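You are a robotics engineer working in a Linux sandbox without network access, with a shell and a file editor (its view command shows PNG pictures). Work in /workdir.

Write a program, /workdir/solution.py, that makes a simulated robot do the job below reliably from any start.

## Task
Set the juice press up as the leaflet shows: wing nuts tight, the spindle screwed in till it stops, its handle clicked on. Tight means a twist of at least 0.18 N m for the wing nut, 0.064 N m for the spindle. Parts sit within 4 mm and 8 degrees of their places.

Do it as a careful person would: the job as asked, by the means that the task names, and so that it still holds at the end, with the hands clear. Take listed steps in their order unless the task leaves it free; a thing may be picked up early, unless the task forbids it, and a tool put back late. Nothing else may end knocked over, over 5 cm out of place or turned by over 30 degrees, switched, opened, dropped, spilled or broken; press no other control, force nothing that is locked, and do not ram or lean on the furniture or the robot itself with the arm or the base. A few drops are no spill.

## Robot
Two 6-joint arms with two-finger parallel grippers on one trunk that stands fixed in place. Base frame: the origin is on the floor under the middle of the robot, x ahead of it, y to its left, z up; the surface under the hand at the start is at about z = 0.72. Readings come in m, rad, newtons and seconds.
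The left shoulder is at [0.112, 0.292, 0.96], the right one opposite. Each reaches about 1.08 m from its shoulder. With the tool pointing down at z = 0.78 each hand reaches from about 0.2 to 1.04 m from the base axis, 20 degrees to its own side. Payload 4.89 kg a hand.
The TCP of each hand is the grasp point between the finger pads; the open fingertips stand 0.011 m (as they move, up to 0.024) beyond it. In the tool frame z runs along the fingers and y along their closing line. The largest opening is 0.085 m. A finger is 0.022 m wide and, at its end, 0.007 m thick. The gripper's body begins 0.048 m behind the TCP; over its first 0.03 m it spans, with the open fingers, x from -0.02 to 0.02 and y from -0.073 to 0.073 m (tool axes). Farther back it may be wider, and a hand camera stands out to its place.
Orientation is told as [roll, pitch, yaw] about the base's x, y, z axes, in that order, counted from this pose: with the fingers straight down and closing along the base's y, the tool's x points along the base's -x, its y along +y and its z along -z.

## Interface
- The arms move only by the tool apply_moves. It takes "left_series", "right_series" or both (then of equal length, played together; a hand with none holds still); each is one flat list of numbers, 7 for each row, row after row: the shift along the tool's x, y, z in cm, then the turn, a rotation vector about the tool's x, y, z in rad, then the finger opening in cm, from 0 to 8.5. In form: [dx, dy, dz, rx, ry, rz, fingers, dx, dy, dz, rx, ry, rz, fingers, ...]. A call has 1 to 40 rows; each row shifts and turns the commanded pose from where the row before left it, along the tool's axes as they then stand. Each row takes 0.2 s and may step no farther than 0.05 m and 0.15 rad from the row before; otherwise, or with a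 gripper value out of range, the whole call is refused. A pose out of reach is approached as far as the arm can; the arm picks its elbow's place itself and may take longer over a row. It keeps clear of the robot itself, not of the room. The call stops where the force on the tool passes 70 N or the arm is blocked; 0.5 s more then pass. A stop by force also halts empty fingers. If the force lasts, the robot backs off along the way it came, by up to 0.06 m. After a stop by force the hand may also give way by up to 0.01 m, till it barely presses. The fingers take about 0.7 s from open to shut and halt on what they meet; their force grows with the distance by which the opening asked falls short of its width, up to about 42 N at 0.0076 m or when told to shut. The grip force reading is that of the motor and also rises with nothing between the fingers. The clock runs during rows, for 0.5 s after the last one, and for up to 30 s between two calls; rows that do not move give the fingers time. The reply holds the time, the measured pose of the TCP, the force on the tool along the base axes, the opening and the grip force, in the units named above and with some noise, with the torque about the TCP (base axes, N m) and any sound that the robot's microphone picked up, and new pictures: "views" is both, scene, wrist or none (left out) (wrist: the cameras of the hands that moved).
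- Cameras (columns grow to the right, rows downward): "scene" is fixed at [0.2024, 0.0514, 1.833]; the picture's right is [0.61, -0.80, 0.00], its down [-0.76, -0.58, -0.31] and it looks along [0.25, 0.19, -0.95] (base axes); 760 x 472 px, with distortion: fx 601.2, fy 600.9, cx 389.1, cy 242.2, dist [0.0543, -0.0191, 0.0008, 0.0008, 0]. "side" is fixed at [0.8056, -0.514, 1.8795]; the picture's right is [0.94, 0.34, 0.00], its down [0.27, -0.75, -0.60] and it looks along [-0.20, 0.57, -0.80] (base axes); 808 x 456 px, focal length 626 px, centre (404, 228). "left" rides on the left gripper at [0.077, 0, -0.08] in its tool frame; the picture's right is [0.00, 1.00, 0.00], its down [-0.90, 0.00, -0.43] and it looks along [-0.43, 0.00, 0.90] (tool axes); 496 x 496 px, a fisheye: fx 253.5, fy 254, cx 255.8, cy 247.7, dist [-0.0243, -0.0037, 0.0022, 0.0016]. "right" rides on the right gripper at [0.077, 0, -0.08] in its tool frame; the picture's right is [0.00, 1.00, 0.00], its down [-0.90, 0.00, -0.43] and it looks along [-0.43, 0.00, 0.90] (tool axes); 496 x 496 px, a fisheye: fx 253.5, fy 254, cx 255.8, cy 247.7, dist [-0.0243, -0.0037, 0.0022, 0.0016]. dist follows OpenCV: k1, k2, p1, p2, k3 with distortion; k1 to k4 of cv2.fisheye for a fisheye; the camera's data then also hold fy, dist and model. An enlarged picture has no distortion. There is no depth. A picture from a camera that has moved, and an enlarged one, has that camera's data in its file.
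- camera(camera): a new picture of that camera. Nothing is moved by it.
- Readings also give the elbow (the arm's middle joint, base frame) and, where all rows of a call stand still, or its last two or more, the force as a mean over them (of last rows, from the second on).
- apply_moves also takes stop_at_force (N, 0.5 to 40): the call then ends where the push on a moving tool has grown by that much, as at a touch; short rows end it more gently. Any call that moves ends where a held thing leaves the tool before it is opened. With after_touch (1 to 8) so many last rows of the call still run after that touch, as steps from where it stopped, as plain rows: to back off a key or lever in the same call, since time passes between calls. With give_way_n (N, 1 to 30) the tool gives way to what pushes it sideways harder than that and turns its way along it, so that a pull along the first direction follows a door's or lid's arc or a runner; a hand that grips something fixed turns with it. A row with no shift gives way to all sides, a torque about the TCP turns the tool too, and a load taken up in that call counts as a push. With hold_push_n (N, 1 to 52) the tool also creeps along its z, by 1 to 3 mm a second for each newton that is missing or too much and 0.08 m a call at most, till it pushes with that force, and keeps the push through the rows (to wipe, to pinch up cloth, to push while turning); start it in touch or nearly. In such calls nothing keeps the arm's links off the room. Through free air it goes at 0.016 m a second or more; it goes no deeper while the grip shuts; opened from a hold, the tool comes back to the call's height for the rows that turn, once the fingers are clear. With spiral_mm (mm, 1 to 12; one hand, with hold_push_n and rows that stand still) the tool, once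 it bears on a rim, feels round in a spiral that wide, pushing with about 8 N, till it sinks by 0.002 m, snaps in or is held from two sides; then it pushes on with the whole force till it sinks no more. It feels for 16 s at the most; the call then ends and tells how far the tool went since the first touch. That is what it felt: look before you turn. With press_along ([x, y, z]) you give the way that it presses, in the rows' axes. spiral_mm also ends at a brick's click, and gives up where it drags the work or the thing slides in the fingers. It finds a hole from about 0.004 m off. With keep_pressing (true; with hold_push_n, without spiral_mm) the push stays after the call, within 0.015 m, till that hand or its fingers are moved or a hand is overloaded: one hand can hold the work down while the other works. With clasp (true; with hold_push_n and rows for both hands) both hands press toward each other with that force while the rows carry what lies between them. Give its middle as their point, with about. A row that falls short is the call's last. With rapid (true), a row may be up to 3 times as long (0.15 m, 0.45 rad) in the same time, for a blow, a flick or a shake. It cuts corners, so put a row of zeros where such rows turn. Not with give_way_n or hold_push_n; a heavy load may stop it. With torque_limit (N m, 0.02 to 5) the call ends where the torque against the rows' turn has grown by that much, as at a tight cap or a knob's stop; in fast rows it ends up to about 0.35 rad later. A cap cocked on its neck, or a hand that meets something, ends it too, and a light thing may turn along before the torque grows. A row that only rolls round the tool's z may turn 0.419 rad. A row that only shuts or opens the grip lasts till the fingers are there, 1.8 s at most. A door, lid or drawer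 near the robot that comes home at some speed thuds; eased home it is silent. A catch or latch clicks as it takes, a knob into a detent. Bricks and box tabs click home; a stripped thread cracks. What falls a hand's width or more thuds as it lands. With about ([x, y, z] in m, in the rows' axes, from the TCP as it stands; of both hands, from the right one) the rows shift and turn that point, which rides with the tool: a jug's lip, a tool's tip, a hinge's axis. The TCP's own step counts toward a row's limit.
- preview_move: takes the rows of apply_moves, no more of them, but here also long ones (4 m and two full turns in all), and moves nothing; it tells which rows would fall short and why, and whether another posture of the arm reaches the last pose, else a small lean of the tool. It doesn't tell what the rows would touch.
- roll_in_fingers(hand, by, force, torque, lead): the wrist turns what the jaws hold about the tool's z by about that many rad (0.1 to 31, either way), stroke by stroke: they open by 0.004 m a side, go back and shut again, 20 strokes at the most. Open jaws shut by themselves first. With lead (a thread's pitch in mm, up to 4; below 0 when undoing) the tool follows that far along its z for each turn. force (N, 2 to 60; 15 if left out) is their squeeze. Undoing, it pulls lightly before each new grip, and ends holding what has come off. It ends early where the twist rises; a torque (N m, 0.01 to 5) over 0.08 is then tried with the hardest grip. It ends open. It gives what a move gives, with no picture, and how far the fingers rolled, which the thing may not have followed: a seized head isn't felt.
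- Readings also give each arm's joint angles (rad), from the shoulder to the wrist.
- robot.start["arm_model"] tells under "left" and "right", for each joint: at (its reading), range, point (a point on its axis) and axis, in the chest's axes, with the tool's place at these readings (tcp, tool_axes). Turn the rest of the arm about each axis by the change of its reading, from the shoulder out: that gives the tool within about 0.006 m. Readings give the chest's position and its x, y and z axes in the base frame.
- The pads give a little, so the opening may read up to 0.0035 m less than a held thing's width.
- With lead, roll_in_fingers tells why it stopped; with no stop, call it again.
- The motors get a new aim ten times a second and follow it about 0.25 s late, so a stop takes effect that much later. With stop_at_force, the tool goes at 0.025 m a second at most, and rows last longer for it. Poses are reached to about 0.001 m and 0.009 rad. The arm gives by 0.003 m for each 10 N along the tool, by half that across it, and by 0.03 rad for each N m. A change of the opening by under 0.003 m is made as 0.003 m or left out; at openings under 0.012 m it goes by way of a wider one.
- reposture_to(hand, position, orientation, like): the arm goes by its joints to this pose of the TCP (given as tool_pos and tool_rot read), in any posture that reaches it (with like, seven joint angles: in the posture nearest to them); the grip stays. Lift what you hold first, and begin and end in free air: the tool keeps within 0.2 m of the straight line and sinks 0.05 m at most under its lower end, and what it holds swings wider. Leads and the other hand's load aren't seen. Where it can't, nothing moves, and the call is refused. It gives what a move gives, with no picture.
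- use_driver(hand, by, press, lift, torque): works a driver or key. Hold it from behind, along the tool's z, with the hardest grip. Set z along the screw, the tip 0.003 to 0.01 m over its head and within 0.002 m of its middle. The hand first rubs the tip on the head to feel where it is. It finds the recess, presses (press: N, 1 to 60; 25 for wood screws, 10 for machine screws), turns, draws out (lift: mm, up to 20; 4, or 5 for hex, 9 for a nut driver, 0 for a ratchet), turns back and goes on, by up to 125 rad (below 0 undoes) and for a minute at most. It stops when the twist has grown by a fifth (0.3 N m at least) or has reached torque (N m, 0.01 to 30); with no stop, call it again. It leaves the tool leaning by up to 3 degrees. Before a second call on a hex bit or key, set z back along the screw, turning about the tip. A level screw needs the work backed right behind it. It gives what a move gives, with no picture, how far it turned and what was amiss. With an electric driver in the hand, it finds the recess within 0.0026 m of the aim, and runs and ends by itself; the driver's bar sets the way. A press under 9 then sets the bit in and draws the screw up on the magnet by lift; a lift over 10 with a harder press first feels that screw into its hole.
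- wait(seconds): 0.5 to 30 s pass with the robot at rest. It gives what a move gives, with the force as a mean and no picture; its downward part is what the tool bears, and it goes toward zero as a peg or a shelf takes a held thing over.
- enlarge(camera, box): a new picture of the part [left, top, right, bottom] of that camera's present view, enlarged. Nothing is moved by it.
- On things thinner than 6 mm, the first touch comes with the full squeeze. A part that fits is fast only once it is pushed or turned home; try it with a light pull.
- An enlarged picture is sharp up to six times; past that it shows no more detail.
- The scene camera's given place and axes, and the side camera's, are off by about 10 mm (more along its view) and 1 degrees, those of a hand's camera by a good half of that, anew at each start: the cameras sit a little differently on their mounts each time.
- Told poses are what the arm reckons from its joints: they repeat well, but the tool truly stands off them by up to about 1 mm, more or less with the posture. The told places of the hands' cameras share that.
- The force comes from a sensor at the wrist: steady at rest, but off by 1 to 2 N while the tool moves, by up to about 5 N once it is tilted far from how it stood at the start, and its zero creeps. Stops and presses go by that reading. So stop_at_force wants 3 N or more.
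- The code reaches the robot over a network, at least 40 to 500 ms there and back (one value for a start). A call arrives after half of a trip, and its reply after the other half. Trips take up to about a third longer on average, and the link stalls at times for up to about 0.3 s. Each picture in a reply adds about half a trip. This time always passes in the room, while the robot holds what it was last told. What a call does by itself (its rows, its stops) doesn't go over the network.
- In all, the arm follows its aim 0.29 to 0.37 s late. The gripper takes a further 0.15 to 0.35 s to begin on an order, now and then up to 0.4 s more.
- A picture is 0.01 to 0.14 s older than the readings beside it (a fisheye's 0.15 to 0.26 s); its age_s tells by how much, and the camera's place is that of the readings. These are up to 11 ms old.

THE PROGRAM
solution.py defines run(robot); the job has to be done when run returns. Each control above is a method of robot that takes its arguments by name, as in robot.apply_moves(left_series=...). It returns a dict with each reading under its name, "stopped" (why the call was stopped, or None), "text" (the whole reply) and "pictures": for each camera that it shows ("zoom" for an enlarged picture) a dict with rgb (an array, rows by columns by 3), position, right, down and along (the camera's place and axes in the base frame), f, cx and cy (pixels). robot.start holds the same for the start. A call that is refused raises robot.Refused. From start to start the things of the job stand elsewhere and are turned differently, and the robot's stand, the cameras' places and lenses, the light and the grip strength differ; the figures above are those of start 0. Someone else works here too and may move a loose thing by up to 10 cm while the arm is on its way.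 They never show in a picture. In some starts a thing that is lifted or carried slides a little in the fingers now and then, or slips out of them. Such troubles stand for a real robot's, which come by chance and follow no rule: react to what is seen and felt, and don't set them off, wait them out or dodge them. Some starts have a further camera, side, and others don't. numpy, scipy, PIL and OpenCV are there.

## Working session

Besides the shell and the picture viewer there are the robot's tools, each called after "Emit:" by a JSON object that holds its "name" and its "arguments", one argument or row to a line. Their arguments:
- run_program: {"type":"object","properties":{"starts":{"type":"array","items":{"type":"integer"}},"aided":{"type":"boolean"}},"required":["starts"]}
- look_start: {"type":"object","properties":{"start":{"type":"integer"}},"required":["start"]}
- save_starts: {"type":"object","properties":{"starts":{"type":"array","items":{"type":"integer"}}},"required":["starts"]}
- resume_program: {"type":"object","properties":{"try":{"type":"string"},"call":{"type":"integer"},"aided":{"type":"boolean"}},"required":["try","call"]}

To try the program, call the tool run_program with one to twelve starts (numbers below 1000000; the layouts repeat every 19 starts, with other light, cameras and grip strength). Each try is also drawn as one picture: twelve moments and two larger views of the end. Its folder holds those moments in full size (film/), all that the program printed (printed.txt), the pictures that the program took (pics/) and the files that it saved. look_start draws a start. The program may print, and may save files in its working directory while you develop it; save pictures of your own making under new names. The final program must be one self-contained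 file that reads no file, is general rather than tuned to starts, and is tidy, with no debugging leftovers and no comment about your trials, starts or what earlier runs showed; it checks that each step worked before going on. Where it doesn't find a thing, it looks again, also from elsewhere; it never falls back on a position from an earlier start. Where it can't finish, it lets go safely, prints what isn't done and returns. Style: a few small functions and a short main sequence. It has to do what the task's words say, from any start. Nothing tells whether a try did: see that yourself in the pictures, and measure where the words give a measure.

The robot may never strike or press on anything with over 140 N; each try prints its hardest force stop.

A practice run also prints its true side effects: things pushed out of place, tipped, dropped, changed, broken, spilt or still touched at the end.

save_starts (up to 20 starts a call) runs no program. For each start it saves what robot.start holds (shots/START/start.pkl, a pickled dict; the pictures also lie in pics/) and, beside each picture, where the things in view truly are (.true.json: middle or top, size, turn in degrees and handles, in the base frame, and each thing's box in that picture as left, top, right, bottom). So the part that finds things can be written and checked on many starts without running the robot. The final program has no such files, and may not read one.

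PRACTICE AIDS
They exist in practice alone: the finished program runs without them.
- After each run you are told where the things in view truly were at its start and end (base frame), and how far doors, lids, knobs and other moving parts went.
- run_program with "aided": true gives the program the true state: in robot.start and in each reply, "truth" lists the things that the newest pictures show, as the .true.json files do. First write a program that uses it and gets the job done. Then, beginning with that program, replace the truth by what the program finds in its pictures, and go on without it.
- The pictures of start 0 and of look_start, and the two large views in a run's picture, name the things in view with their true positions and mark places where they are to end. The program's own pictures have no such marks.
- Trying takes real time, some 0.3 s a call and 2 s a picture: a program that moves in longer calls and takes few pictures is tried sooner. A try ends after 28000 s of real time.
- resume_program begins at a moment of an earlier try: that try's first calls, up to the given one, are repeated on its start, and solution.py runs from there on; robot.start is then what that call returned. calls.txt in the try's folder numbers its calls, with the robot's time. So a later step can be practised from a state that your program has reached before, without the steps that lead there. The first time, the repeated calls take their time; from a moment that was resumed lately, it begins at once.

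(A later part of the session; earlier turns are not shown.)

```bash
cd /workdir && cat src/70_survey.py src/80_grips.py
```

```text
# ---------------------------------------------------------------- finding the press and its parts

def freedom(across, up, tilt, yaw):
    """How far a pose may be off, from mm and degrees."""
    return np.r_[np.array([across, across, up]) * MM, np.radians([tilt, tilt, yaw])]


def best(fits):
    return max(fits, key=lambda found: found[1], default=(None, 0))


def park(cell, hand):
    """Takes a hand out of the other's way."""
    home = cell.parking(hand)
    if hand.move(*(cell.route(home) if hand is cell.hand else [home])):
        raise Trouble(f'the {hand.name} arm could not be moved aside')


def work_with(cell, hand):
    """Changes hands; a camera that is used for the first time is calibrated on the frame."""
    if hand is not cell.hand:
        park(cell, cell.hand)
        cell.hand = hand
    if not hand.lens.error[:3, 3].any():
        calibrate(cell, scan(cell, FRAME_VIEWS), freedom(0.3, 0.3, 0, 0.1))


def find_frame(cell):
    """Looks over the table, from several places if need be, for the press frame."""
    hand = cell.hand
    for x, y, yaw in ((0.45, 0.22, 0), (0.55, 0.1, 20), (0.45, 0.0, -20), (0.65, 0.25, 0)):
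        hand.move(pose((x, y, 1.16)) @ gaze(yaw, 15))
        ahead = np.array([x + 0.2, y, 0.72])
        for T in distinct(FRAME, matches(FRAME, np.eye(4), [hand.look(ahead, 1)], ahead, 0.35, [ahead[2]])):
            view, base = hand.look(put(T, FRAME.middle), 0.24), pose(FRAME.solids[0].middle)
            T, score = best(fit(FRAME, T @ base @ spin(Z, turn) @ inv(base), [view], freedom(25, 10, 1, 8),
                                np.array([20, 12, 8, 5, 3, 2, 1]) * MM) for turn in range(0, 360, 90))
            if score > 0.3:
                cell.frame.T = level(T)
                return view
    raise Trouble('the press frame was not found')


# Point in the frame, radius and distance (mm), then the yaw and slant of the gaze (degrees).
WIDE_VIEWS = [((-20, 0, 90), 190, 370, -80, 30), ((-200, 180, 0), 240, 460, 0, 5),
              ((-20, 0, 90), 170, 330, 0, 48), ((-200, -190, 0), 240, 460, 0, 5),
              ((0, -230, 0), 240, 460, 45, 5), ((-20, 0, 90), 200, 450, 90, 35),
              ((-20, 0, 90), 190, 330, 155, 5), ((20, 190, 0), 240, 460, 70, 10)]
FRAME_VIEWS = [((-20, 0, 90), 170, 330, 10, 45), ((-40, -120, 40), 240, 420, 40, 25),
               ((-20, 0, 90), 170, 330, 90, 45), ((-20, -60, 60), 220, 360, 140, 25)]


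def scan(cell, views=WIDE_VIEWS):
    return [cell.view(put(cell.frame.T, np.array(at) * MM), radius * MM, distance * MM, gaze(yaw, slant))
            for at, radius, distance, yaw, slant in views]


def calibrate(cell, views, slack):
    """Finds the camera's error on its mount from the frame and the open pads; returns the frame's pose."""
    hand, others = cell.hand, cell.things(cell.frame)[1:]
    pads = [hand.look(put(hand.T, np.array([0, y, -0.008])), 0.04) for y in (-0.046, 0.046)]
    pads[0].cover = pads[1].cover = []
    T = fit(FRAME, cell.frame.T, views, slack, narrowing(10, 1), others, freedom(8, 8, 1, 1))[0]
    merit = fit(OPEN_PADS, pads[0].tool, pads, np.zeros(6), narrowing(5, 0.25), (), freedom(4, 4, 0, 0))[1]
    T, score = fit(FRAME, T, views, slack, narrowing(3), others, freedom(0, 0, 0.5, 0.5))
    if min(score, merit) < 0.3:
        hand.lens.error = np.eye(4)
        raise Trouble(f'the {hand.name} camera could not be calibrated')
    return T


def survey(cell):
    """Finds the frame, calibrates the left camera on it, and notes where the parts lie."""
    park(cell, cell.right)
    views = [find_frame(cell), *scan(cell)]
    cell.frame.T = calibrate(cell, views, freedom(15, 10, 0, 3))
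    take_stock(cell, views[1:], cell.parts[1:])


def take_stock(cell, views, parts):
    """Notes where parts lie on the table; what the wide views leave in doubt is looked at closely."""
    for part in parts:
        part.T, score = likeliest(cell, part, spot(cell, part, views, put(cell.frame.T, -0.11 * X), 0.38), views)
        if score < 0.38 and part is not cell.board and not verified(cell, part, part.T):
            with contextlib.suppress(Trouble):
                search(cell, part, None)


OTHER_TURNS = {BOARD: [(0, 0, 180)], BEAM: [(25, 0, 0), (-25, 0, 0), (0, 10, 0), (0, -10, 0)],
               NUT: [(30, 0, 0), (-30, 0, 0), (0, 0, 30), (0, 0, -30), (0, 25, 0), (0, -25, 0)]}


def narrowing(first, last=0.5):
    """Search widths from first down to last mm."""
    return np.geomspace(first, last, int(np.log(first / last) / 0.45) + 2) * MM


def refit(model, T, views, others):
    """Fits a part that lies near a pose, from other heights and turns too while the fit is poor."""
    views = [view for view in views if view.shows(view.project(put(T, model.middle)), -30)]
    slack, fits = np.clip(model.radius / MM / 5, 4, 10), []
    turns = OTHER_TURNS.get(model, [(25, 0, 0), (-25, 0, 0), (0, 25, 0), (0, -25, 0)])
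    starts = [(0, (0, 0, 0)), *[(0, turn) for turn in turns], (8, (0, 0, 0)), (-8, (0, 0, 0))]
    for i, (rise, turn) in enumerate(starts + starts[1:] if views else ()):
        if i == len(starts):
            T = best(fits)[0]
        back = np.mean([unit(view.eye - T[:3, 3]) for view in views], axis=0)
        at = nudge(model, T, np.r_[back * rise * MM, T[:3, :3] @ np.radians(turn)])
        at, score = fit(model, at, views, freedom(slack, slack, 10, 10), narrowing(slack, 2), others)
        if model is PAN and score > 0.3 and len(views) > 1:
            at = best(fit(SPOUT, at @ spin(Z, a), views, freedom(0, 0, 0, 4), [2 * MM], [(PAN, at @ spin(Z, a)), *others])
                      for a in range(0, 360, 6))[0]
        at, score = fit(model, at, views, freedom(3, 3, 5, 5), narrowing(1.3), others)
        taken = any(other is model and np.linalg.norm(put(at, model.middle) - put(there, model.middle)) < model.radius / 2
                    for other, there in others)
        fits.append((at, 0 if taken else score))
        if not (0.15 if i < len(turns) else 0.3) < best(fits)[1] < 0.58:
            break
    return best(fits)


def steadied(cell, part, T, score, views):
    """A fitted pose, stood level on the table, the board or the frame's base if the views allow that."""
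    under = np.array([[*T[:2, 3], cell.table + 4 * MM]])
    floor = cell.table + max([0, *[model.solids[0].corners[:, 2].max() for model, at in cell.things(part)
                                   if model in (FRAME, BOARD) and model.distance(at, under) < 0]])
    if lean(T) > 7 or abs(T[2, 3] - floor) > 4 * MM:
        return T
    top = pose(2 * part.model.middle)
    flat = level(T @ top) @ inv(top)
    flat, merit = fit(part.model, raised(flat, floor - flat[2, 3]), views, freedom(3, 0.5, 0, 3), narrowing(1.3), cell.things(part)[1:])
    return flat if merit > 0.8 * score else T


def oddness(cell, part, T):
    """A cost for a pose that lies inside fixed things or hangs in the air."""
    sunk = max(-gaps(part.model, T, cell.things(part, *cell.loose())[1:]).min(),
               cell.table - put(T, part.model.corners)[:, 2].min())
    aloft = gaps(part.model, T, cell.things(part)).min()
    return 0.02 * max(sunk / MM - 3, 0) + 0.008 * max(aloft / MM - 3, 0)


def evidence(cell, part, T, score, views):
    """How much speaks for a fitted pose: the more edges it explains, the better."""
    shown = sum(Trace(part.model, T, view, MM, cell.things(part)[1:]).weight.sum() for view in views)
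    return (score - 0.2 - oddness(cell, part, T)) * np.sqrt(shown)


def spot(cell, part, views, middle, half, heights=(0, 8, 17)):
    """Fits of a part in an area of the views, at some heights (mm) over the table."""
    model, others, fits = part.model, cell.things(part)[1:], []
    floors = cell.table + np.array(heights) * MM
    for rest in model.rests if part.lost or model in (BEAM, NUT) else model.rests[:1]:
        found = [(T, match - oddness(cell, part, T)) for T, match in matches(model, rest, views, middle, half, floors, others)[:90]
                 if cell.bench_room(np.array([put(T, model.middle)])) > 5 * MM]
        fits += [refit(model, T, views, others) for T in distinct(model, found)]
    return fits


def likeliest(cell, part, fits, views):
    """Of some fits, the one with the most evidence, and its score."""
    fits = [(T, score) for T, score in fits if score > 0.2 and any(abs(lean(T) - lean(rest)) < 50 for rest in part.model.rests)]
    if not fits:
        return None, 0
    T, score = max(fits, key=lambda found: evidence(cell, part, *found, views))
    return steadied(cell, part, T, score, views), score - oddness(cell, part, T)


def recheck(cell, part, views):
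    """Refits a part near where it was; False if the newest view does not show it there."""
    others, height = cell.things(part)[1:], (put(part.T, part.model.corners)[:, 2].min() - cell.table) / MM
    fits = [refit(part.model, part.T, views, others)]
    if fits[0][1] < 0.58 or part.lost:
        fits += spot(cell, part, views, part.middle, 0.015, height + np.array([-8, 0, 8]))
    T, score = likeliest(cell, part, fits, views)
    least = 0.5 if part.model is WASHER else 0.39
    if score < least or fit(part.model, T, views[-1:], freedom(0.3, 0.3, 0.3, 0.3), [0.7 * MM], others)[1] < least:
        return False
    part.T = T
    return True


def close_looks(cell, part):
    """Two close views of a part, from different sides."""
    heading = np.degrees(np.arctan2(-cell.hand.T[0, 1], cell.hand.T[1, 1]))
    views = []
    for slant in (0, 32):
        views.append(cell.view(part.middle, part.model.radius + 0.05, 0.27 + part.model.radius / 2,
                               gaze(heading, slant), part, views))
    return views


def verified(cell, part, T):
    """Close views of a part if it does lie near a pose; else None, and its pose is forgotten."""
    part.T = T
    if T is not None:
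        views = close_looks(cell, part)
        if recheck(cell, part, views):
            return views
    part.T = None


def wide_looks(cell, last):
    """Areas to search, as (views, middle, half the width): round a last pose, the table, then it bit by bit."""
    def area(middle):
        return [cell.view(middle, 0.19, 0.4, gaze(yaw, slant)) for yaw, slant in ((0, 0), (40, 25))], middle, 0.15

    if last is not None:
        yield area(np.r_[last[:2, 3], cell.table])
    yield scan(cell), put(cell.frame.T, -0.11 * X), 0.38
    for x, y in itertools.product((-0.3, -0.07, 0.16), (-0.25, 0, 0.25)):
        yield area(put(cell.frame.T, np.array([x, y, 0])))


def sightings(cell, part, views, middle, half):
    """Where a part most likely lies in an area, on the table and on the press; the better one first."""
    finds = [spot(cell, part, views, middle, half)]
    if np.linalg.norm((middle - cell.frame.middle)[:2]) < half + 0.1:
        top = max([cell.table + 0.075, *[p.T[2, 3] + 2 * p.model.middle[2] for p in cell.parts if p.seated]])
        finds.append(spot(cell, part, views, cell.frame.middle, 0.11, np.arange(BASE_TOP, (top - cell.table) / MM + 10, 12.5)))
    return sorted((likeliest(cell, part, fits, views) for fits in finds), key=lambda found: -found[1])


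def search(cell, part, last):
    """Looks for a part, first round where it was last; returns close views of it."""
    for area in wide_looks(cell, last):
        for T, _ in sightings(cell, part, *area):
            if close := verified(cell, part, T):
                return close
    raise Trouble(f'the {part.model.name} was not found')


def find(cell, part):
    """Brings the poses of a part and of its neighbours up to date; returns close views of it."""
    last = part.T
    views = verified(cell, part, last) or search(cell, part, last)
    part.lost = False
    for other in cell.loose(part):
        if other.T is not None and all(view.shows(view.project(other.middle), 20) for view in views):
            recheck(cell, other, views)
    return views


# ---------------------------------------------------------------- choosing grips

HOVER, LIFT, LET_GO, SPINDLE_HEAD = 0.06, 0.02, 6, 28
Grip = collections.namedtuple('Grip', 'T width opening cost')
ROUND, HALVES = [spin(Z, a) for a in range(0, 360, 15)], [np.eye(4), spin(Z, 180)]
ACROSS, TILTS = [spin(Z, 90), spin(Z, -90)], (0, 12, -12, 24, -24, 35, -35, 45, -45)


def grips(frames, width, bites, tilts=TILTS, shifts=(0,), spare=14, cost=0):
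    """Grips that close along the y of some frames in a part; the tips go a bite (mm) past them."""
    return [Grip(frame @ DOWN @ spin(Y, tilt) @ pose(np.array([shift, 0, bite - fingertip(width)]) * MM),
                 width, width + spare, cost + 0.5 * rank ** 2 + abs(shift) / 12)
            for frame in frames for tilt in tilts for shift in shifts for rank, bite in enumerate(bites)]


def around(turns, x=0, y=0, z=0):
    """Frames at a point (mm), turned about the part's axis, and turned round if it is off that axis."""
    return [turn @ pose(np.array([x, y, z]) * MM) @ half for turn in turns for half in (HALVES if x or y else HALVES[:1])]


def wing_grips(z, slope, cost):
    """Grips across both wings of the nut, at a height (mm) and askew by some degrees."""
    frame = pose(z * MM * Z) @ spin(Y, slope)
    x, _, aside = put(inv(frame), np.vstack([NUT.corners, NUT.edges[:, :3]])).T
    x = x[abs(aside) < 11 * MM]
    frames = [half @ frame @ pose(X * (x.min() + x.max()) / 2) @ turn for half in HALVES for turn in ACROSS]
    tilts = (0, 15, 30, *range(45, 140, 9), 150, 180) if z > 10 else range(72, 110, 9)
    shifts = (0, *either_way(3, 6)) if z > 10 else (0,)
    return grips(frames[:4 if slope else 2], np.ptp(x) / MM, (6.5, 4.5, 3), either_way(*tilts), shifts, 10, cost)


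def end_grips(length, bites, tilts=TILTS, askew=(0,)):
    """Grips that close along the axis of a part, over some of its length (mm)."""
    frames = [pose(length / 2 * MM * Z) @ spin(X, a + b) @ half for a in (90, -90) for b in askew for half in HALVES]
    return grips(frames, length, bites, tilts, (0, *either_way(4, 8)), 10, 4 + max(askew) / 12)


def bar_grips(x, width, cost):
    frames = [frame @ spin(X, a) for frame in around(HALVES, x=x, z=10) for a in (0, *either_way(15, 30, 45, 60, 75))]
    return grips(frames, width, (6, 3), (0, *either_way(20, 40)), spare=10, cost=cost)


def either_way(*angles):
    return [side * angle for angle in angles for side in (1, -1)]


GRIPS = {
    BEAKER: grips(around(ROUND, z=28), 43, (10, 5), (*TILTS, *either_way(55, 70, 90, 110, 135)))
            + end_grips(42.4, (-2, -8), range(-90, 90, 15)),
    PAN: grips(around(ROUND, y=52.6, z=16), 4, (9, 4), spare=16)
         + grips(around(HALVES[:1], x=-66, z=8.8), 10.4, (4, 2), either_way(118, 135, 150, 170), (0, 2, -2)),
    DISC: grips(around(ROUND, z=5), 60, (3.2, 0.5), spare=12),
    BASKET: grips(around(ROUND, y=42.8, z=68), 4, (7, 3), spare=16)
            + grips(around(ROUND, y=42.8, z=66), 5, (8, 5), either_way(45, 60), (7, -7), 16),
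    PLATE: grips(around(ROUND, z=21), 24, (10, 5, 2), (*TILTS, 52, -52))
           + grips([frame @ spin(X, -90) @ half for frame in around(ROUND, y=34, z=4)[::2] for half in HALVES], 8, (8, 4), (0,))
           + grips(around(ROUND, z=4), 80, (8,), either_way(105, 120, 140, 160), spare=5, cost=2),
    BEAM: [grip for x in (0, 15, 30, 45) for grip in grips(around(HALVES, x=x, z=8), 28, (5, 2, -1), cost=x / 15)]
          + grips(around(ROUND, z=22), 26, (4.5, 2.5), spare=10, cost=2)
          + grips(around(ACROSS, z=22), 26, (6, 4), either_way(58, 70), (8, -8), 10, 2)
          + grips([frame @ spin(X, 90) @ half for frame in around(HALVES, x=27, y=9, z=8) for half in HALVES], 16, (6, 3), cost=2),
    WASHER: grips(around(ROUND, z=1.6), 24, (3.4, 0.7), TILTS[:7], (0, 5, -5, 8, -8), 12),
    NUT: wing_grips(14, 0, 0) + wing_grips(12.5, 29, 4) + end_grips(21, (6.5, 4.5)) + end_grips(12, (-3, -4.5))
         + [grip for z in (3, 1) for slope in (10, 20) for grip in wing_grips(z, slope, 4)]
         + end_grips(12, (-3, -4.5), askew=(12, -12)),
    SPINDLE: grips(around(ROUND, z=93), 28, (9, 5), (*TILTS, *either_way(6, 55, 70, 90)))
             + grips(around(ROUND, z=66), 11, (5, 2), either_way(60, 72, 90), cost=2)
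             + grips(around(ROUND, z=40), 11, (3, 0.5), either_way(60, 72, 90), cost=4),
    HANDLE: [grip for a in (0, 20, -20)
             for grip in grips(around([h @ spin(Z, a) for h in HALVES], z=9), 26, (7, 4, 1), cost=abs(a) / 10)]
            + grips(around(HALVES, z=9), 26, (4, 2), either_way(118, 128, 138, 150, 170), (0, 4, -4))
            + bar_grips(26.5, 9.5, 4) + bar_grips(46.2, 15.4, 6),
}


def backed(T, distance, part=None):
    """A tool pose drawn up in the plane of the pads, or along the fingers where a part overhangs its grip."""
    overhung = part and part.model in (BASKET, PLATE) and lean(part.T) > 60
    return pose(distance * (-T[:3, 2] if overhung else unit(Z - T[2, 1] * T[:3, 1]))) @ T


def awkwardness(T, arm, roll):
    """A cost for bringing the arm, from a roll of its wrist, to a tool pose; inf if it cannot work there."""
    if lean(T @ DOWN) > 80 or not arm.reachable(T) or not arm.reachable(backed(T, HOVER)):
        return np.inf
    cramped = 0.31 - arm.posture(T)[0][0, 0]
    return ((lean(T @ DOWN) / 30) ** 2 + 30 * max(arm.overreach(T) + 0.02, 0) + 60 * max(cramped, 0)
            + max(abs(arm.roll(T)) - 2.4, 0) + abs(arm.roll(T) - roll) / 5)


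def tightness(T, cell, part, shut, opening, least):
    """A cost for how hemmed in the hand is on its way to a tool pose; inf if it does not fit."""
    cost = 0
    for distance, gap in ((0, shut), (4 * MM, opening), (20 * MM, opening), (40 * MM, opening), (HOVER, opening)):
        room = cell.room(backed(T, distance, part), gap, part)
        if room.min() < least:
            return np.inf
        cost += (np.clip(1 - room / (7 * MM), 0, 1) ** 2).sum() * (distance > 0) + max(ROOMY.hand - room.min(), 0) / MM
    return cost


def loose_gap(part, width):
    """The opening (mm) with which the fingers come up past a part from a grip of some width."""
    return max(width, SPINDLE_HEAD if part.model is SPINDLE else 0) + LET_GO


def best_goal(cell, part, grip, goals, limit, known, least=ROOMY.hand):
    """The cost and the pose of the goal at which a part in this grip is set down best."""
    def once(function, T, *more):
        key = function, (T.round(4) + 0).tobytes()
        if key not in known:
            known[key] = function(T, *more)
        return known[key]

    offers = [(cost + 0.6 * once(awkwardness, goal @ grip.T, cell.hand, 0), goal) for cost, goal in goals]
    return cheapest(offers, lambda goal, _: (
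        once(tightness, goal @ grip.T, cell, part, grip.width, loose_gap(part, grip.width), least), goal), limit)


def lift_for(cell, part):
    """The shift that takes a part off a post, out of a socket or from under a ledge; None if it is pinned down."""
    def gap(shift, *without):
        return gaps(part.model, pose(shift) @ part.T, cell.things(part, *without)).min()

    def squeeze(shift, *without):
        return min(gap(0 * Z), 0) - min(gap(share * shift, *without) for share in (0.35, 0.7, 1))

    lift = next((h * Z for h in LIFT * np.arange(1, 3, 0.5) if gap(h * Z) > 4 * MM), LIFT * Z)
    if squeeze(LIFT * Z, *cell.loose()) > MM:
        lift = min([lift, *[put(turn, LIFT * X + 6 * MM * Z) for turn in ROUND[::2]]], key=squeeze)
    return pose(lift) if squeeze(LIFT * unit(lift)) < 2.5 * MM else None


def plan(cell, part, goals):
    """The cheapest grip with room for the hand both where the part lies and at one of the goals; its cost first."""
    def surcharge(grip, limit):
        T = part.T @ grip.T
        cost = tightness(T, cell, part, grip.width, grip.opening, cell.margins.hand)
        if cost >= limit or gaps(jaws(round(grip.opening)), T, [(part.model, part.T)]).min() < MM:
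            return np.inf, None
        rest, goal = best_goal(cell, part, grip, goals, limit - cost, known)
        if (goal is None or cell.way_out(backed(T, HOVER, part), grip.opening, []) is None
                or cell.way_out(lift @ T, grip.width, [(part, inv(grip.T))]) is None):
            return np.inf, None
        return cost + rest, grip

    roll, lift, known = cell.hand.roll(cell.hand.aim), lift_for(cell, part), {}
    if lift is None:
        return np.inf, None
    return cheapest([(grip.cost + awkwardness(part.T @ grip.T, cell.hand, roll)
                      + 2 * sum(np.sum(grip.T[:3, :3] * T[:3, :3]) > 2.8 for T in part.tried),
                      grip._replace(opening=min(grip.opening, grip.width + cell.margins.spare)))
                     for grip in GRIPS[part.model] if lean(goals[0][1] @ grip.T @ DOWN) < 80], surcharge)


def effort(cell, hand, part, T, goals):
    """What it would cost a hand to take a part from a pose to one of the goals; inf if it cannot."""
    actual, (cell.hand, part.T) = (cell.hand, part.T), (hand, T)
    cost = plan(cell, part, goals)[0] if goals else np.inf
    cell.hand, part.T = actual
    return cost


def free_places(cell, part, rest):
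    """Poses, with costs, in which a part can be put down for a while: on the bare table, or in its socket."""
    model, F = part.model, cell.frame.T
    if model is SPINDLE and lean(rest) == 0:
        vacant = cell.board.T is not None and (part is cell.held or lean(part.T) > 45)
        return [(0, cell.board.T @ pose(SOCKET) @ turn) for turn in ROUND if vacant]
    spots = put(F, np.array([(x, y, 0.004) for x in np.arange(-0.37, 0.1, 0.02) for y in np.arange(-0.32, 0.3, 0.02)]))
    room = np.min([cell.bench_room(spots), *[m.distance(T, spots) for m, T in cell.things(part)[1:]]], axis=0) - model.radius
    cost = (2 * np.linalg.norm(spots - part.middle, axis=1) + 5 * np.maximum(spots[:, 0] - F[0, 3] + 0.2, 0)
            + 20 * np.maximum(0.08 - room, 0) + np.where(room < 0.015, np.inf, 0))
    places = []
    while len(places) < 48 and np.isfinite(cost.min()):
        x, y, _ = spots[cost.argmin()]
        if cell.room(pose((x, y, cell.table + 0.06)) @ DOWN, 60, part).min() > 0 and cell.left.overreach(pose((x, y, cell.table)) @ DOWN) < -0.1:
            places += [(cost.min(), pose((x, y, 0)) @ resting(model, turn @ rest, cell.table + MM)) for turn in ROUND[::2]]
        cost[np.linalg.norm(spots[:, :2] - (x, y), axis=1) < 0.07] = np.inf
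    return places
```

```bash
cd /workdir && cat src/85_handle.py src/87_fasten.py src/90_steps.py
```

```text
# ---------------------------------------------------------------- picking up and setting down

def landing(cell, part, T):
    """Where a part first meets something if it falls straight down from a pose."""
    while T[2, 3] > cell.table and gaps(part.model, raised(T, -3 * MM), cell.things(part)).min() > -MM:
        T = raised(T, -3 * MM)
    return T


def check_hold(cell, point, radius):
    """Pictures a spot and refits the held part in that picture; returns the view."""
    hand, part = cell.hand, cell.held
    view, others = hand.look(point, radius), cell.things()[1:]
    part.T = hand.T @ part.hold
    shown = 1 - cell.hidden(part, view.eye)
    T, score = fit(part.model, part.T, [view], freedom(1, 0.3, 2, 2), narrowing(1.5), others)
    if score < 0.55 * shown:
        T, score = best([(T, score + 0.1), refit(part.model, part.T, [view], others)])
    off_pads = part.model.distance(T, put(hand.T, np.array([0.012 * Z]))) > 0.02
    if score < 0.35 * shown or hand.gap < hand.opening + 1.5 or off_pads:
        cell.held, part.lost, part.T = None, True, landing(cell, part, part.T)
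        raise Trouble(f'the {part.model.name} is not in the hand')
    part.T, part.hold = T, inv(hand.T) @ T
    return view


def slid(part, hold):
    """How far the held part has moved in the fingers since it was held so."""
    points = np.array([0 * Z, 2 * part.model.middle]) if part.model.fold == 0 else part.model.skin
    return np.linalg.norm(put(part.hold, points) - put(hold, points), axis=1).max()


def approach(cell, part, goals, views):
    """Brings the open hand over a part, as seen from there; returns the grip, or None if there is none."""
    hand = cell.hand
    for _ in range(4):
        grip = plan(cell, part, goals)[1]
        if not grip:
            return None
        hand.spread(grip.opening)
        hover = backed(part.T @ grip.T, HOVER, part)
        if apart(hand.T, hover)[0] > 3 * MM:
            cell.travel(hover)
        planned, views = part.T, [*views[:2], hand.look(part.middle, part.model.radius + 0.012)]
        if not recheck(cell, part, views):
            part.tried.append(grip.T)
            views = find(cell, part)
        elif (apart(planned, part.T)[0] < 4 * MM and apart(planned, part.T)[1] < 0.12 and lift_for(cell, part) is not None
              and tightness(part.T @ grip.T, cell, part, grip.width, grip.opening, cell.margins.hand - 0.8 * MM) < np.inf):
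            return grip
    raise Trouble(f'the {part.model.name} could not be approached')


def close_on(cell, part, grip):
    """Goes down from hovering, and shuts the fingers on a part."""
    hand, T = cell.hand, part.T @ grip.T
    hand.move(backed(T, HOVER, part), rest=0)
    for _ in range(2):
        hand.move(T, step=3.5 * MM, stop_at_force=6)
    if apart(hand.T, T)[0] > 2.5 * MM:
        raise Trouble(f'the fingers met something beside the {part.model.name}')
    if part.model in (WASHER, NUT) and cell.room(raised(T, -1.5 * MM), grip.width, part).min() < 0:
        hand.move(raised(T, -4 * MM), step=0.5 * MM, stop_at_force=3)
        hand.move(raised(hand.aim, 0.8 * MM))
    view = hand.look(part.middle, part.model.radius + 0.012)
    score = fit(part.model, part.T, [view], freedom(0.7, 0.5, 1, 2), narrowing(1.2, 0.7), cell.things(part)[1:])[1]
    if score < 0.35 * (1 - cell.hidden(part, view.eye)):
        raise Trouble(f'the {part.model.name} is no longer there')
    hand.fingers(grip.width - 10)
    cell.held, part.hold = part, inv(hand.T) @ part.T
    if abs(hand.gap - grip.width) > 2.5:
        hand.fingers(0)
        check_hold(cell, part.middle, part.model.radius + 0.012)


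def pick(cell, part, goals, views):
    """Picks a part up so that it can be set down at one of the goals; False if there is no way to."""
    hand, grip = cell.hand, approach(cell, part, goals, views)
    if not grip:
        return False
    part.tried.append(grip.T)
    lift = lift_for(cell, part)
    close_on(cell, part, grip)
    start, hold = hand.aim, part.hold
    if hand.move(lift @ start, step=4 * MM, stop_at_force=20):
        raise Trouble(f'the {part.model.name} did not come free')
    check_hold(cell, put(hand.T @ hold, part.model.middle), part.model.radius + 0.012)
    if slid(part, hold) > 7 * MM:
        hand.move(start, step=2.5 * MM, stop_at_force=4)
        release(cell)
        raise Trouble(f'the {part.model.name} slid in the fingers')
    return True


def carry(cell, goals, height, support=None):
    """Takes the held part to a height over the best goal; returns that goal as seen from there."""
    hand, part = cell.hand, cell.held
    for _ in range(3):
        held = Grip(inv(part.hold), hand.gap + 1, None, 0)
        goal = best_goal(cell, part, held, [(cost, raised(T, 2 * MM)) for cost, T in goals], np.inf, {}, TIGHT.hand)[1]
        if goal is None:
            raise Trouble(f'there is no room to set the {part.model.name} down')
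        goal = raised(goal, -2 * MM)
        cell.travel(raised(goal, height) @ held.T)
        view = check_hold(cell, put(raised(goal, height / 2), part.model.middle), part.model.radius + height / 2 + 0.02)
        if apart(part.hold, inv(held.T))[0] < 3 * MM and apart(part.hold, inv(held.T))[1] < 0.07:
            break
    if support:
        others = [*cell.things(support)[1:], (part.model, part.T)]
        T, score = fit(support.model, support.T, [view], freedom(1, 0.1, 0, 0), narrowing(1.5), others)
        if score > 0.3:
            goal = T @ inv(support.T) @ goal
    return goal


def lower(cell, goal, entry):
    """Lowers the held part to a goal, feeling for the way in if it lands on a rim."""
    hand, part = cell.hand, cell.held

    def short():
        return (hand.T @ part.hold - goal)[2, 3]

    if not hand.move(raised(goal, entry + 6 * MM) @ inv(part.hold), step=5 * MM, stop_at_force=8):
        hand.move(raised(goal, -0.5 * MM) @ inv(part.hold), step=2.5 * MM, stop_at_force=8)
    if np.clip(entry / 2, 2 * MM, 3 * MM) < short() < entry + 6 * MM:
        hand.play([hand.aim] * 3, hold_push_n=8, spiral_mm=4, press_along=(-hand.T[2, :3]).tolist())
        hand.move(raised(hand.T, -short()), step=2.5 * MM, stop_at_force=8)
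    if short() > 3.5 * MM:
        raise Trouble(f'the {part.model.name} did not go down into its place')


def withdraw(cell):
    if cell.hand.move(backed(cell.hand.aim, HOVER), step=5 * MM, stop_at_force=8):
        raise Trouble('the hand did not come clear')


def release(cell):
    """Opens the fingers and lifts the hand off the part."""
    hand, part = cell.hand, cell.held
    part.T, cell.held = hand.T @ part.hold, None
    hand.fingers(loose_gap(part, hand.gap) + 2)
    withdraw(cell)


def put_down(cell, places):
    entry = SOCKET_DEPTH if cell.held.model is SPINDLE else 0
    lower(cell, carry(cell, places, entry + LIFT), entry)
    release(cell)


def back_off(cell):
    """Lifts the hand after a mishap; it keeps what it still holds."""
    hand, part = cell.hand, cell.held
    if not part:
        hand.fingers(max(hand.opening, hand.gap + LET_GO))
    hand.move(backed(hand.aim, 0.04), step=5 * MM, stop_at_force=15)
    if part:
        check_hold(cell, put(hand.T @ part.hold, part.model.middle), part.model.radius + 0.02)


def let_go(cell):
    """Puts down what the hand holds, in a free place."""
    if cell.held:
        put_down(cell, [place for rest in cell.held.model.rests for place in free_places(cell, cell.held, rest)])
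# ---------------------------------------------------------------- seating, screwing and clicking on

ROLL_END = 2.88
Thread = collections.namedtuple('Thread', 'grips twist')
THREADS = {NUT: Thread(grips(around(HALVES, z=19), 4, (4,), (0,), spare=44), 0.36),
           SPINDLE: Thread(grips(around(ROUND, z=93), 28, (7,), (0,), spare=12), 0.2)}
HUB_GRIPS = grips(around(HALVES, z=9), 26, (5,), (0,))


def upright_at(place, T):
    """A place, turned about the vertical as a pose is."""
    return pose(place[:3, 3], turn_of(level(T)))


def regrip(cell, part, grips):
    """Rolls the open hand back as far as it goes, and shuts it on a part that stands on its thread."""
    hand = cell.hand
    grip = min((g for g in grips if hand.roll(part.T @ g.T) > -ROLL_END), key=lambda g: hand.roll(part.T @ g.T))
    T, hand.opening = part.T @ grip.T, grip.opening
    if apart(hand.aim, T)[0] > 8 * MM or lean(hand.aim @ DOWN) > 3:
        cell.travel(raised(T, 0.03))
    else:
        hand.twirl(hand.roll(T) - hand.roll(hand.aim), 0.4)
        hand.settle()
    if hand.move(T, step=3.5 * MM, stop_at_force=6):
        raise Trouble(f'the fingers met something beside the {part.model.name}')
    zero = hand.twist
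    hand.fingers(grip.width - 10)
    if not max(grip.width - 5, 1.5) < hand.gap < grip.width + 4:
        raise Trouble(f'the fingers missed the {part.model.name}')
    return zero


def tighten(hand, twist):
    """Turns on in small steps; True once the wrist keeps reading a twist."""
    for _ in range(16):
        if hand.roll(hand.aim) > ROLL_END:
            break
        hand.twirl(0.03, 0.1)
        for _ in range(3 if hand.twist >= twist else 0):
            hand.play([hand.aim])
            if hand.twist >= 0.9 * twist:
                return True
    return False


def follow(cell, part, place):
    """Refits the height and the turn of a part on its thread."""
    view = cell.hand.look(part.middle, part.model.radius + 0.008)
    T, score = fit(part.model, part.T, [view], freedom(1, 1.5, 0.5, 8), narrowing(2.5), cell.things(part)[1:])
    if score > 0.3:
        part.T = upright_at(raised(place, max((T - place)[2, 3], 0)), T)


def screw(cell, part, place):
    """Turns a part that stands on its thread home, stroke by stroke, and tightens it."""
    hand, thread = cell.hand, THREADS[part.model]
    for stroke in range(24):
        zero, before = regrip(cell, part, thread.grips), hand.T
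        speed = 0.32 if stroke and (part.T - place)[2, 3] > 4 * MM else 0.16
        stopped = hand.twirl(ROLL_END - hand.roll(before), speed, hold_push_n=4, torque_limit=0.5 * thread.twist)
        tight = stopped and tighten(hand, zero + thread.twist)
        if tight and (part.T - place + hand.T - before)[2, 3] > 3.5 * MM:
            hand.twirl(-ROLL_END - hand.roll(hand.aim), 0.16)
            tight = False
        part.T = raised(part.T @ pose(turn=Z * (hand.roll(before) - hand.roll(hand.T))), (hand.T - before)[2, 3])
        hand.fingers(thread.grips[0].opening)
        follow(cell, part, place)
        if tight:
            return withdraw(cell)
    raise Trouble(f'the {part.model.name} does not get tight')


def withstands_pull(cell, part):
    """Tries whether a part is fast, with a light pull."""
    hand = cell.hand
    regrip(cell, part, HUB_GRIPS)
    start = hand.aim
    fast = hand.move(raised(start, 4 * MM), step=0.5 * MM, stop_at_force=4)
    hand.move(start, step=MM, stop_at_force=10)
    hand.fingers(HUB_GRIPS[0].opening)
    withdraw(cell)
    return bool(fast)


def click_on(cell, part, place):
    """Presses the handle home with the shut fingertips."""
    hand, top = cell.hand, pose(2 * part.model.middle + fingertip(0) * MM * Z)
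    T = min((part.T @ top @ turn @ DOWN for turn in ROUND), key=lambda T: apart(T, hand.aim)[1])
    cell.travel(raised(T, 0.02))
    hand.fingers(0)
    hand.move(raised(T, -0.022), step=1.2 * MM, stop_at_force=32)
    clicked = any(sound in hand.reply.get('heard', '') for sound in ('snap', 'click'))
    withdraw(cell)
    if not (clicked or withstands_pull(cell, part)):
        raise Trouble('the handle did not click on')
# ---------------------------------------------------------------- the steps of the leaflet

def shift(cell, part, places, goals=()):
    """Moves a part with either hand to one of some places, from which it can go on to its goals; False if neither can."""
    for hand in (cell.left, cell.right):
        if effort(cell, hand, part, part.T, places) == np.inf:
            continue
        useful = [(cost + (effort(cell, cell.left, part, T, goals) if goals else 0), T) for cost, T in places]
        if effort(cell, hand, part, part.T, useful) < np.inf:
            work_with(cell, hand)
            if pick(cell, part, useful, find(cell, part)):
                put_down(cell, useful)
                return True
    return False


def put_aside(cell, part, goals=()):
    """Moves a part to a free place, or tips it upright there if it has fallen over; False if neither can be done."""
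    for tip in part.model.tips if goals and lean(part.T) > 60 else ():
        goals = free_places(cell, part, tip)
        if shift(cell, part, goals):
            part.lost = True
            return True
    return any(shift(cell, part, free_places(cell, part, rest), goals) for rest in part.rests)


def movable(cell, part, supposed):
    """Whether a part could be taken if some others had supposed poses, with None for those that are gone."""
    actual, places = {other: other.T for other in supposed}, free_places(cell, part, part.rests[0])
    for other, T in supposed.items():
        other.T = T
    possible = any(effort(cell, hand, part, part.T, places) < np.inf for hand in (cell.left, cell.right))
    for other, T in actual.items():
        other.T = T
    return possible


def hemming(cell, part):
    """The loose parts that keep the hand from a part, the nearest first."""
    distance = {other: other.model.distance(other.T, np.array([part.middle]))[0] - part.model.radius
                for other in cell.loose(part) if other.T is not None}
    near = sorted((other for other in distance if distance[other] < 0.12), key=distance.get)
    if not movable(cell, part, dict.fromkeys(near)):
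        return []
    return [other for other in near if movable(cell, part, {other: None})] or near


def make_way(cell, part, goals):
    """Moves a part, or else what hems it in, so that it can be taken to its goals; else narrows the margins."""
    if not (put_aside(cell, part, goals) or any(put_aside(cell, other) for other in hemming(cell, part))):
        if cell.margins is TIGHT:
            raise Trouble(f'the {part.model.name} cannot be reached')
        cell.margins = TIGHT


# A part ends at a place (mm) on the axis of another, in one of some turns. It enters a guide of some
# depth on the way there, and is let go a rise above the place, to drop or to be fastened from there.
Step = collections.namedtuple('Step', 'model on at turns entry rise fasten', defaults=[0, None])
STEPS = [Step(BEAKER, FRAME, (RING_X, 0, BASE_TOP), ROUND, 4 * MM),
         Step(PAN, FRAME, (0, 0, PEDESTAL_TOP), ROUND[:1], 9 * MM),
         Step(DISC, PAN, (0, 0, 66), ROUND, 20 * MM),
         Step(BASKET, PAN, (0, 0, 71.3), ROUND, 15 * MM),
         Step(PLATE, BASKET, (0, 0, 129.6), ROUND, 16 * MM),
         Step(BEAM, FRAME, (0, 0, POST_TOP), ACROSS, 34 * MM),
         *[Step(WASHER, FRAME, (0, y, 211.8), ROUND, 15 * MM, 3.5 * MM) for y in (POST_Y, -POST_Y)],
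         *[Step(NUT, FRAME, (0, y, 214.8), ROUND, 8 * MM, 7 * MM, screw) for y in (POST_Y, -POST_Y)],
         Step(SPINDLE, BEAM, (0, 0, 162.5), ROUND, 48.5 * MM, 11.5 * MM, screw),
         Step(HANDLE, SPINDLE, (0, 0, 264.3), ACROSS, 10 * MM, 2.2 * MM, click_on)]


def place_of(cell, step):
    """The part on which a step's part sits, and the pose in which it belongs there."""
    x, y, z = np.array(step.at) * MM
    support = next(part for part in cell.parts if part.model is step.on)
    return support, pose((*put(support.T, np.array([x, y, 0]))[:2], cell.table + z), turn_of(cell.frame.T))


def in_place(T, place, step):
    x, y, z = (T - place)[:3, 3]
    return (np.hypot(x, y) < 2.8 * MM and -3 * MM < z < step.rise + 3 * MM and lean(T) < 6.5
            and min(apart(level(T), place @ turn)[1] for turn in step.turns) < 0.14)


def fetch(cell, part, place, step, goals):
    """Picks a step's part up, clearing the way if need be; False if it stands in its place already."""
    for _ in range(5):
        work_with(cell, cell.left)
        views = find(cell, part)
        if in_place(part.T, place, step):
            return False
        if pick(cell, part, goals, views):
            return True
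        make_way(cell, part, goals)
    raise Trouble(f'the {part.model.name} cannot be picked up')


def confirm(cell, part, place, step):
    """Checks by eye that a part that was let go sits in its place."""
    view = cell.hand.look(part.middle, part.model.radius + 0.012)
    part.T, score = fit(part.model, part.T, [view], freedom(1, 1.5, 1, 3), narrowing(2.5), cell.things(part)[1:])
    if score < 0.45 or not in_place(part.T, place, step):
        find(cell, part)
    if not in_place(part.T, place, step):
        raise Trouble(f'the {part.model.name} does not sit in its place')


def fit_on(cell, part, step):
    """One attempt at a step, from wherever its part is."""
    support, place = place_of(cell, step)
    goals = [(0, raised(place, step.rise) @ turn) for turn in step.turns]
    if cell.held or fetch(cell, part, place, step, goals):
        lower(cell, carry(cell, goals, step.entry + 14 * MM, support), step.entry)
        release(cell)
        confirm(cell, part, place, step)
    if step.fasten:
        part.T = upright_at(raised(place, (part.T - place)[2, 3]), part.T)
        step.fasten(cell, part, place)
        confirm(cell, part, place, step._replace(rise=0))
    part.T, part.seated = upright_at(pose((*part.T[:2, 3], place[2, 3])), part.T), True


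def shut_in(cell, part):
    """Whether the press, once built up as far as a part's step, would leave no way to take that part."""
    before = itertools.takewhile(lambda step: step.model is not part.model, STEPS)
    built = {step.model: cell.frame.T @ pose(np.array(step.at) * MM) @ step.turns[0] for step in before}
    return not movable(cell, part, {other: built[other.model] for other in cell.parts if other.model in built})


def look_ahead(cell):
    """Takes out early the small parts that would be shut in behind the press."""
    for part in cell.loose():
        if part.model in (NUT, HANDLE) and part.T is not None:
            x, y, _ = put(inv(cell.frame.T), part.middle)
            if x > 0.03 and abs(y) < 0.16 and shut_in(cell, part):
                put_aside(cell, part)


def recover(cell, part, attempt):
    """Gets ready for a new attempt after a mishap."""
    back_off(cell)
    if attempt % 2 == 0 or cell.held is not part:
        let_go(cell)
    if not cell.held:
        for other in cell.loose(part):
            if other.lost:
                find(cell, other)
        if attempt % 4 == 0:
            take_stock(cell, scan(cell), [cell.board, *cell.loose(part)])


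def do(cell, step):
    """Does a step of the leaflet, with new attempts after mishaps."""
    part = min((p for p in cell.loose() if p.model is step.model), key=lambda p: p.T is None)
    cell.margins, troubles = ROOMY, collections.Counter()
    while troubles.total() < 12 and max(troubles.values(), default=0) < 5:
        try:
            if troubles:
                recover(cell, part, troubles.total())
            if step is STEPS[0] and not cell.held:
                look_ahead(cell)
            return fit_on(cell, part, step)
        except (Trouble, cell.hand.robot.Refused) as trouble:
            troubles[str(trouble)] += 1
            print(f'{part.model.name}, attempt {troubles.total()}: {trouble}')
    raise Trouble(f'the {part.model.name} could not be fitted')


def clear_hands(cell):
    """Lets go of whatever is held and takes the working hand away."""
    for attempt in range(3 if cell.frame.T is not None else 0):
        try:
            if attempt or cell.hand.opening < cell.hand.gap - 2:
                back_off(cell)
            let_go(cell)
            return park(cell, cell.hand)
        except (Trouble, cell.hand.robot.Refused) as trouble:
            print(f'The hand is not clear: {trouble}.')


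def run(robot):
    cell, undone = Cell(robot), list(STEPS)
    try:
        survey(cell)
        while undone:
            do(cell, undone[0])
            del undone[0]
        print('The juice press is set up.')
    except (Trouble, robot.Refused) as trouble:
        print(f'Stopped: {trouble}. Not fitted:', ', '.join(step.model.name for step in undone))
    clear_hands(cell)
```

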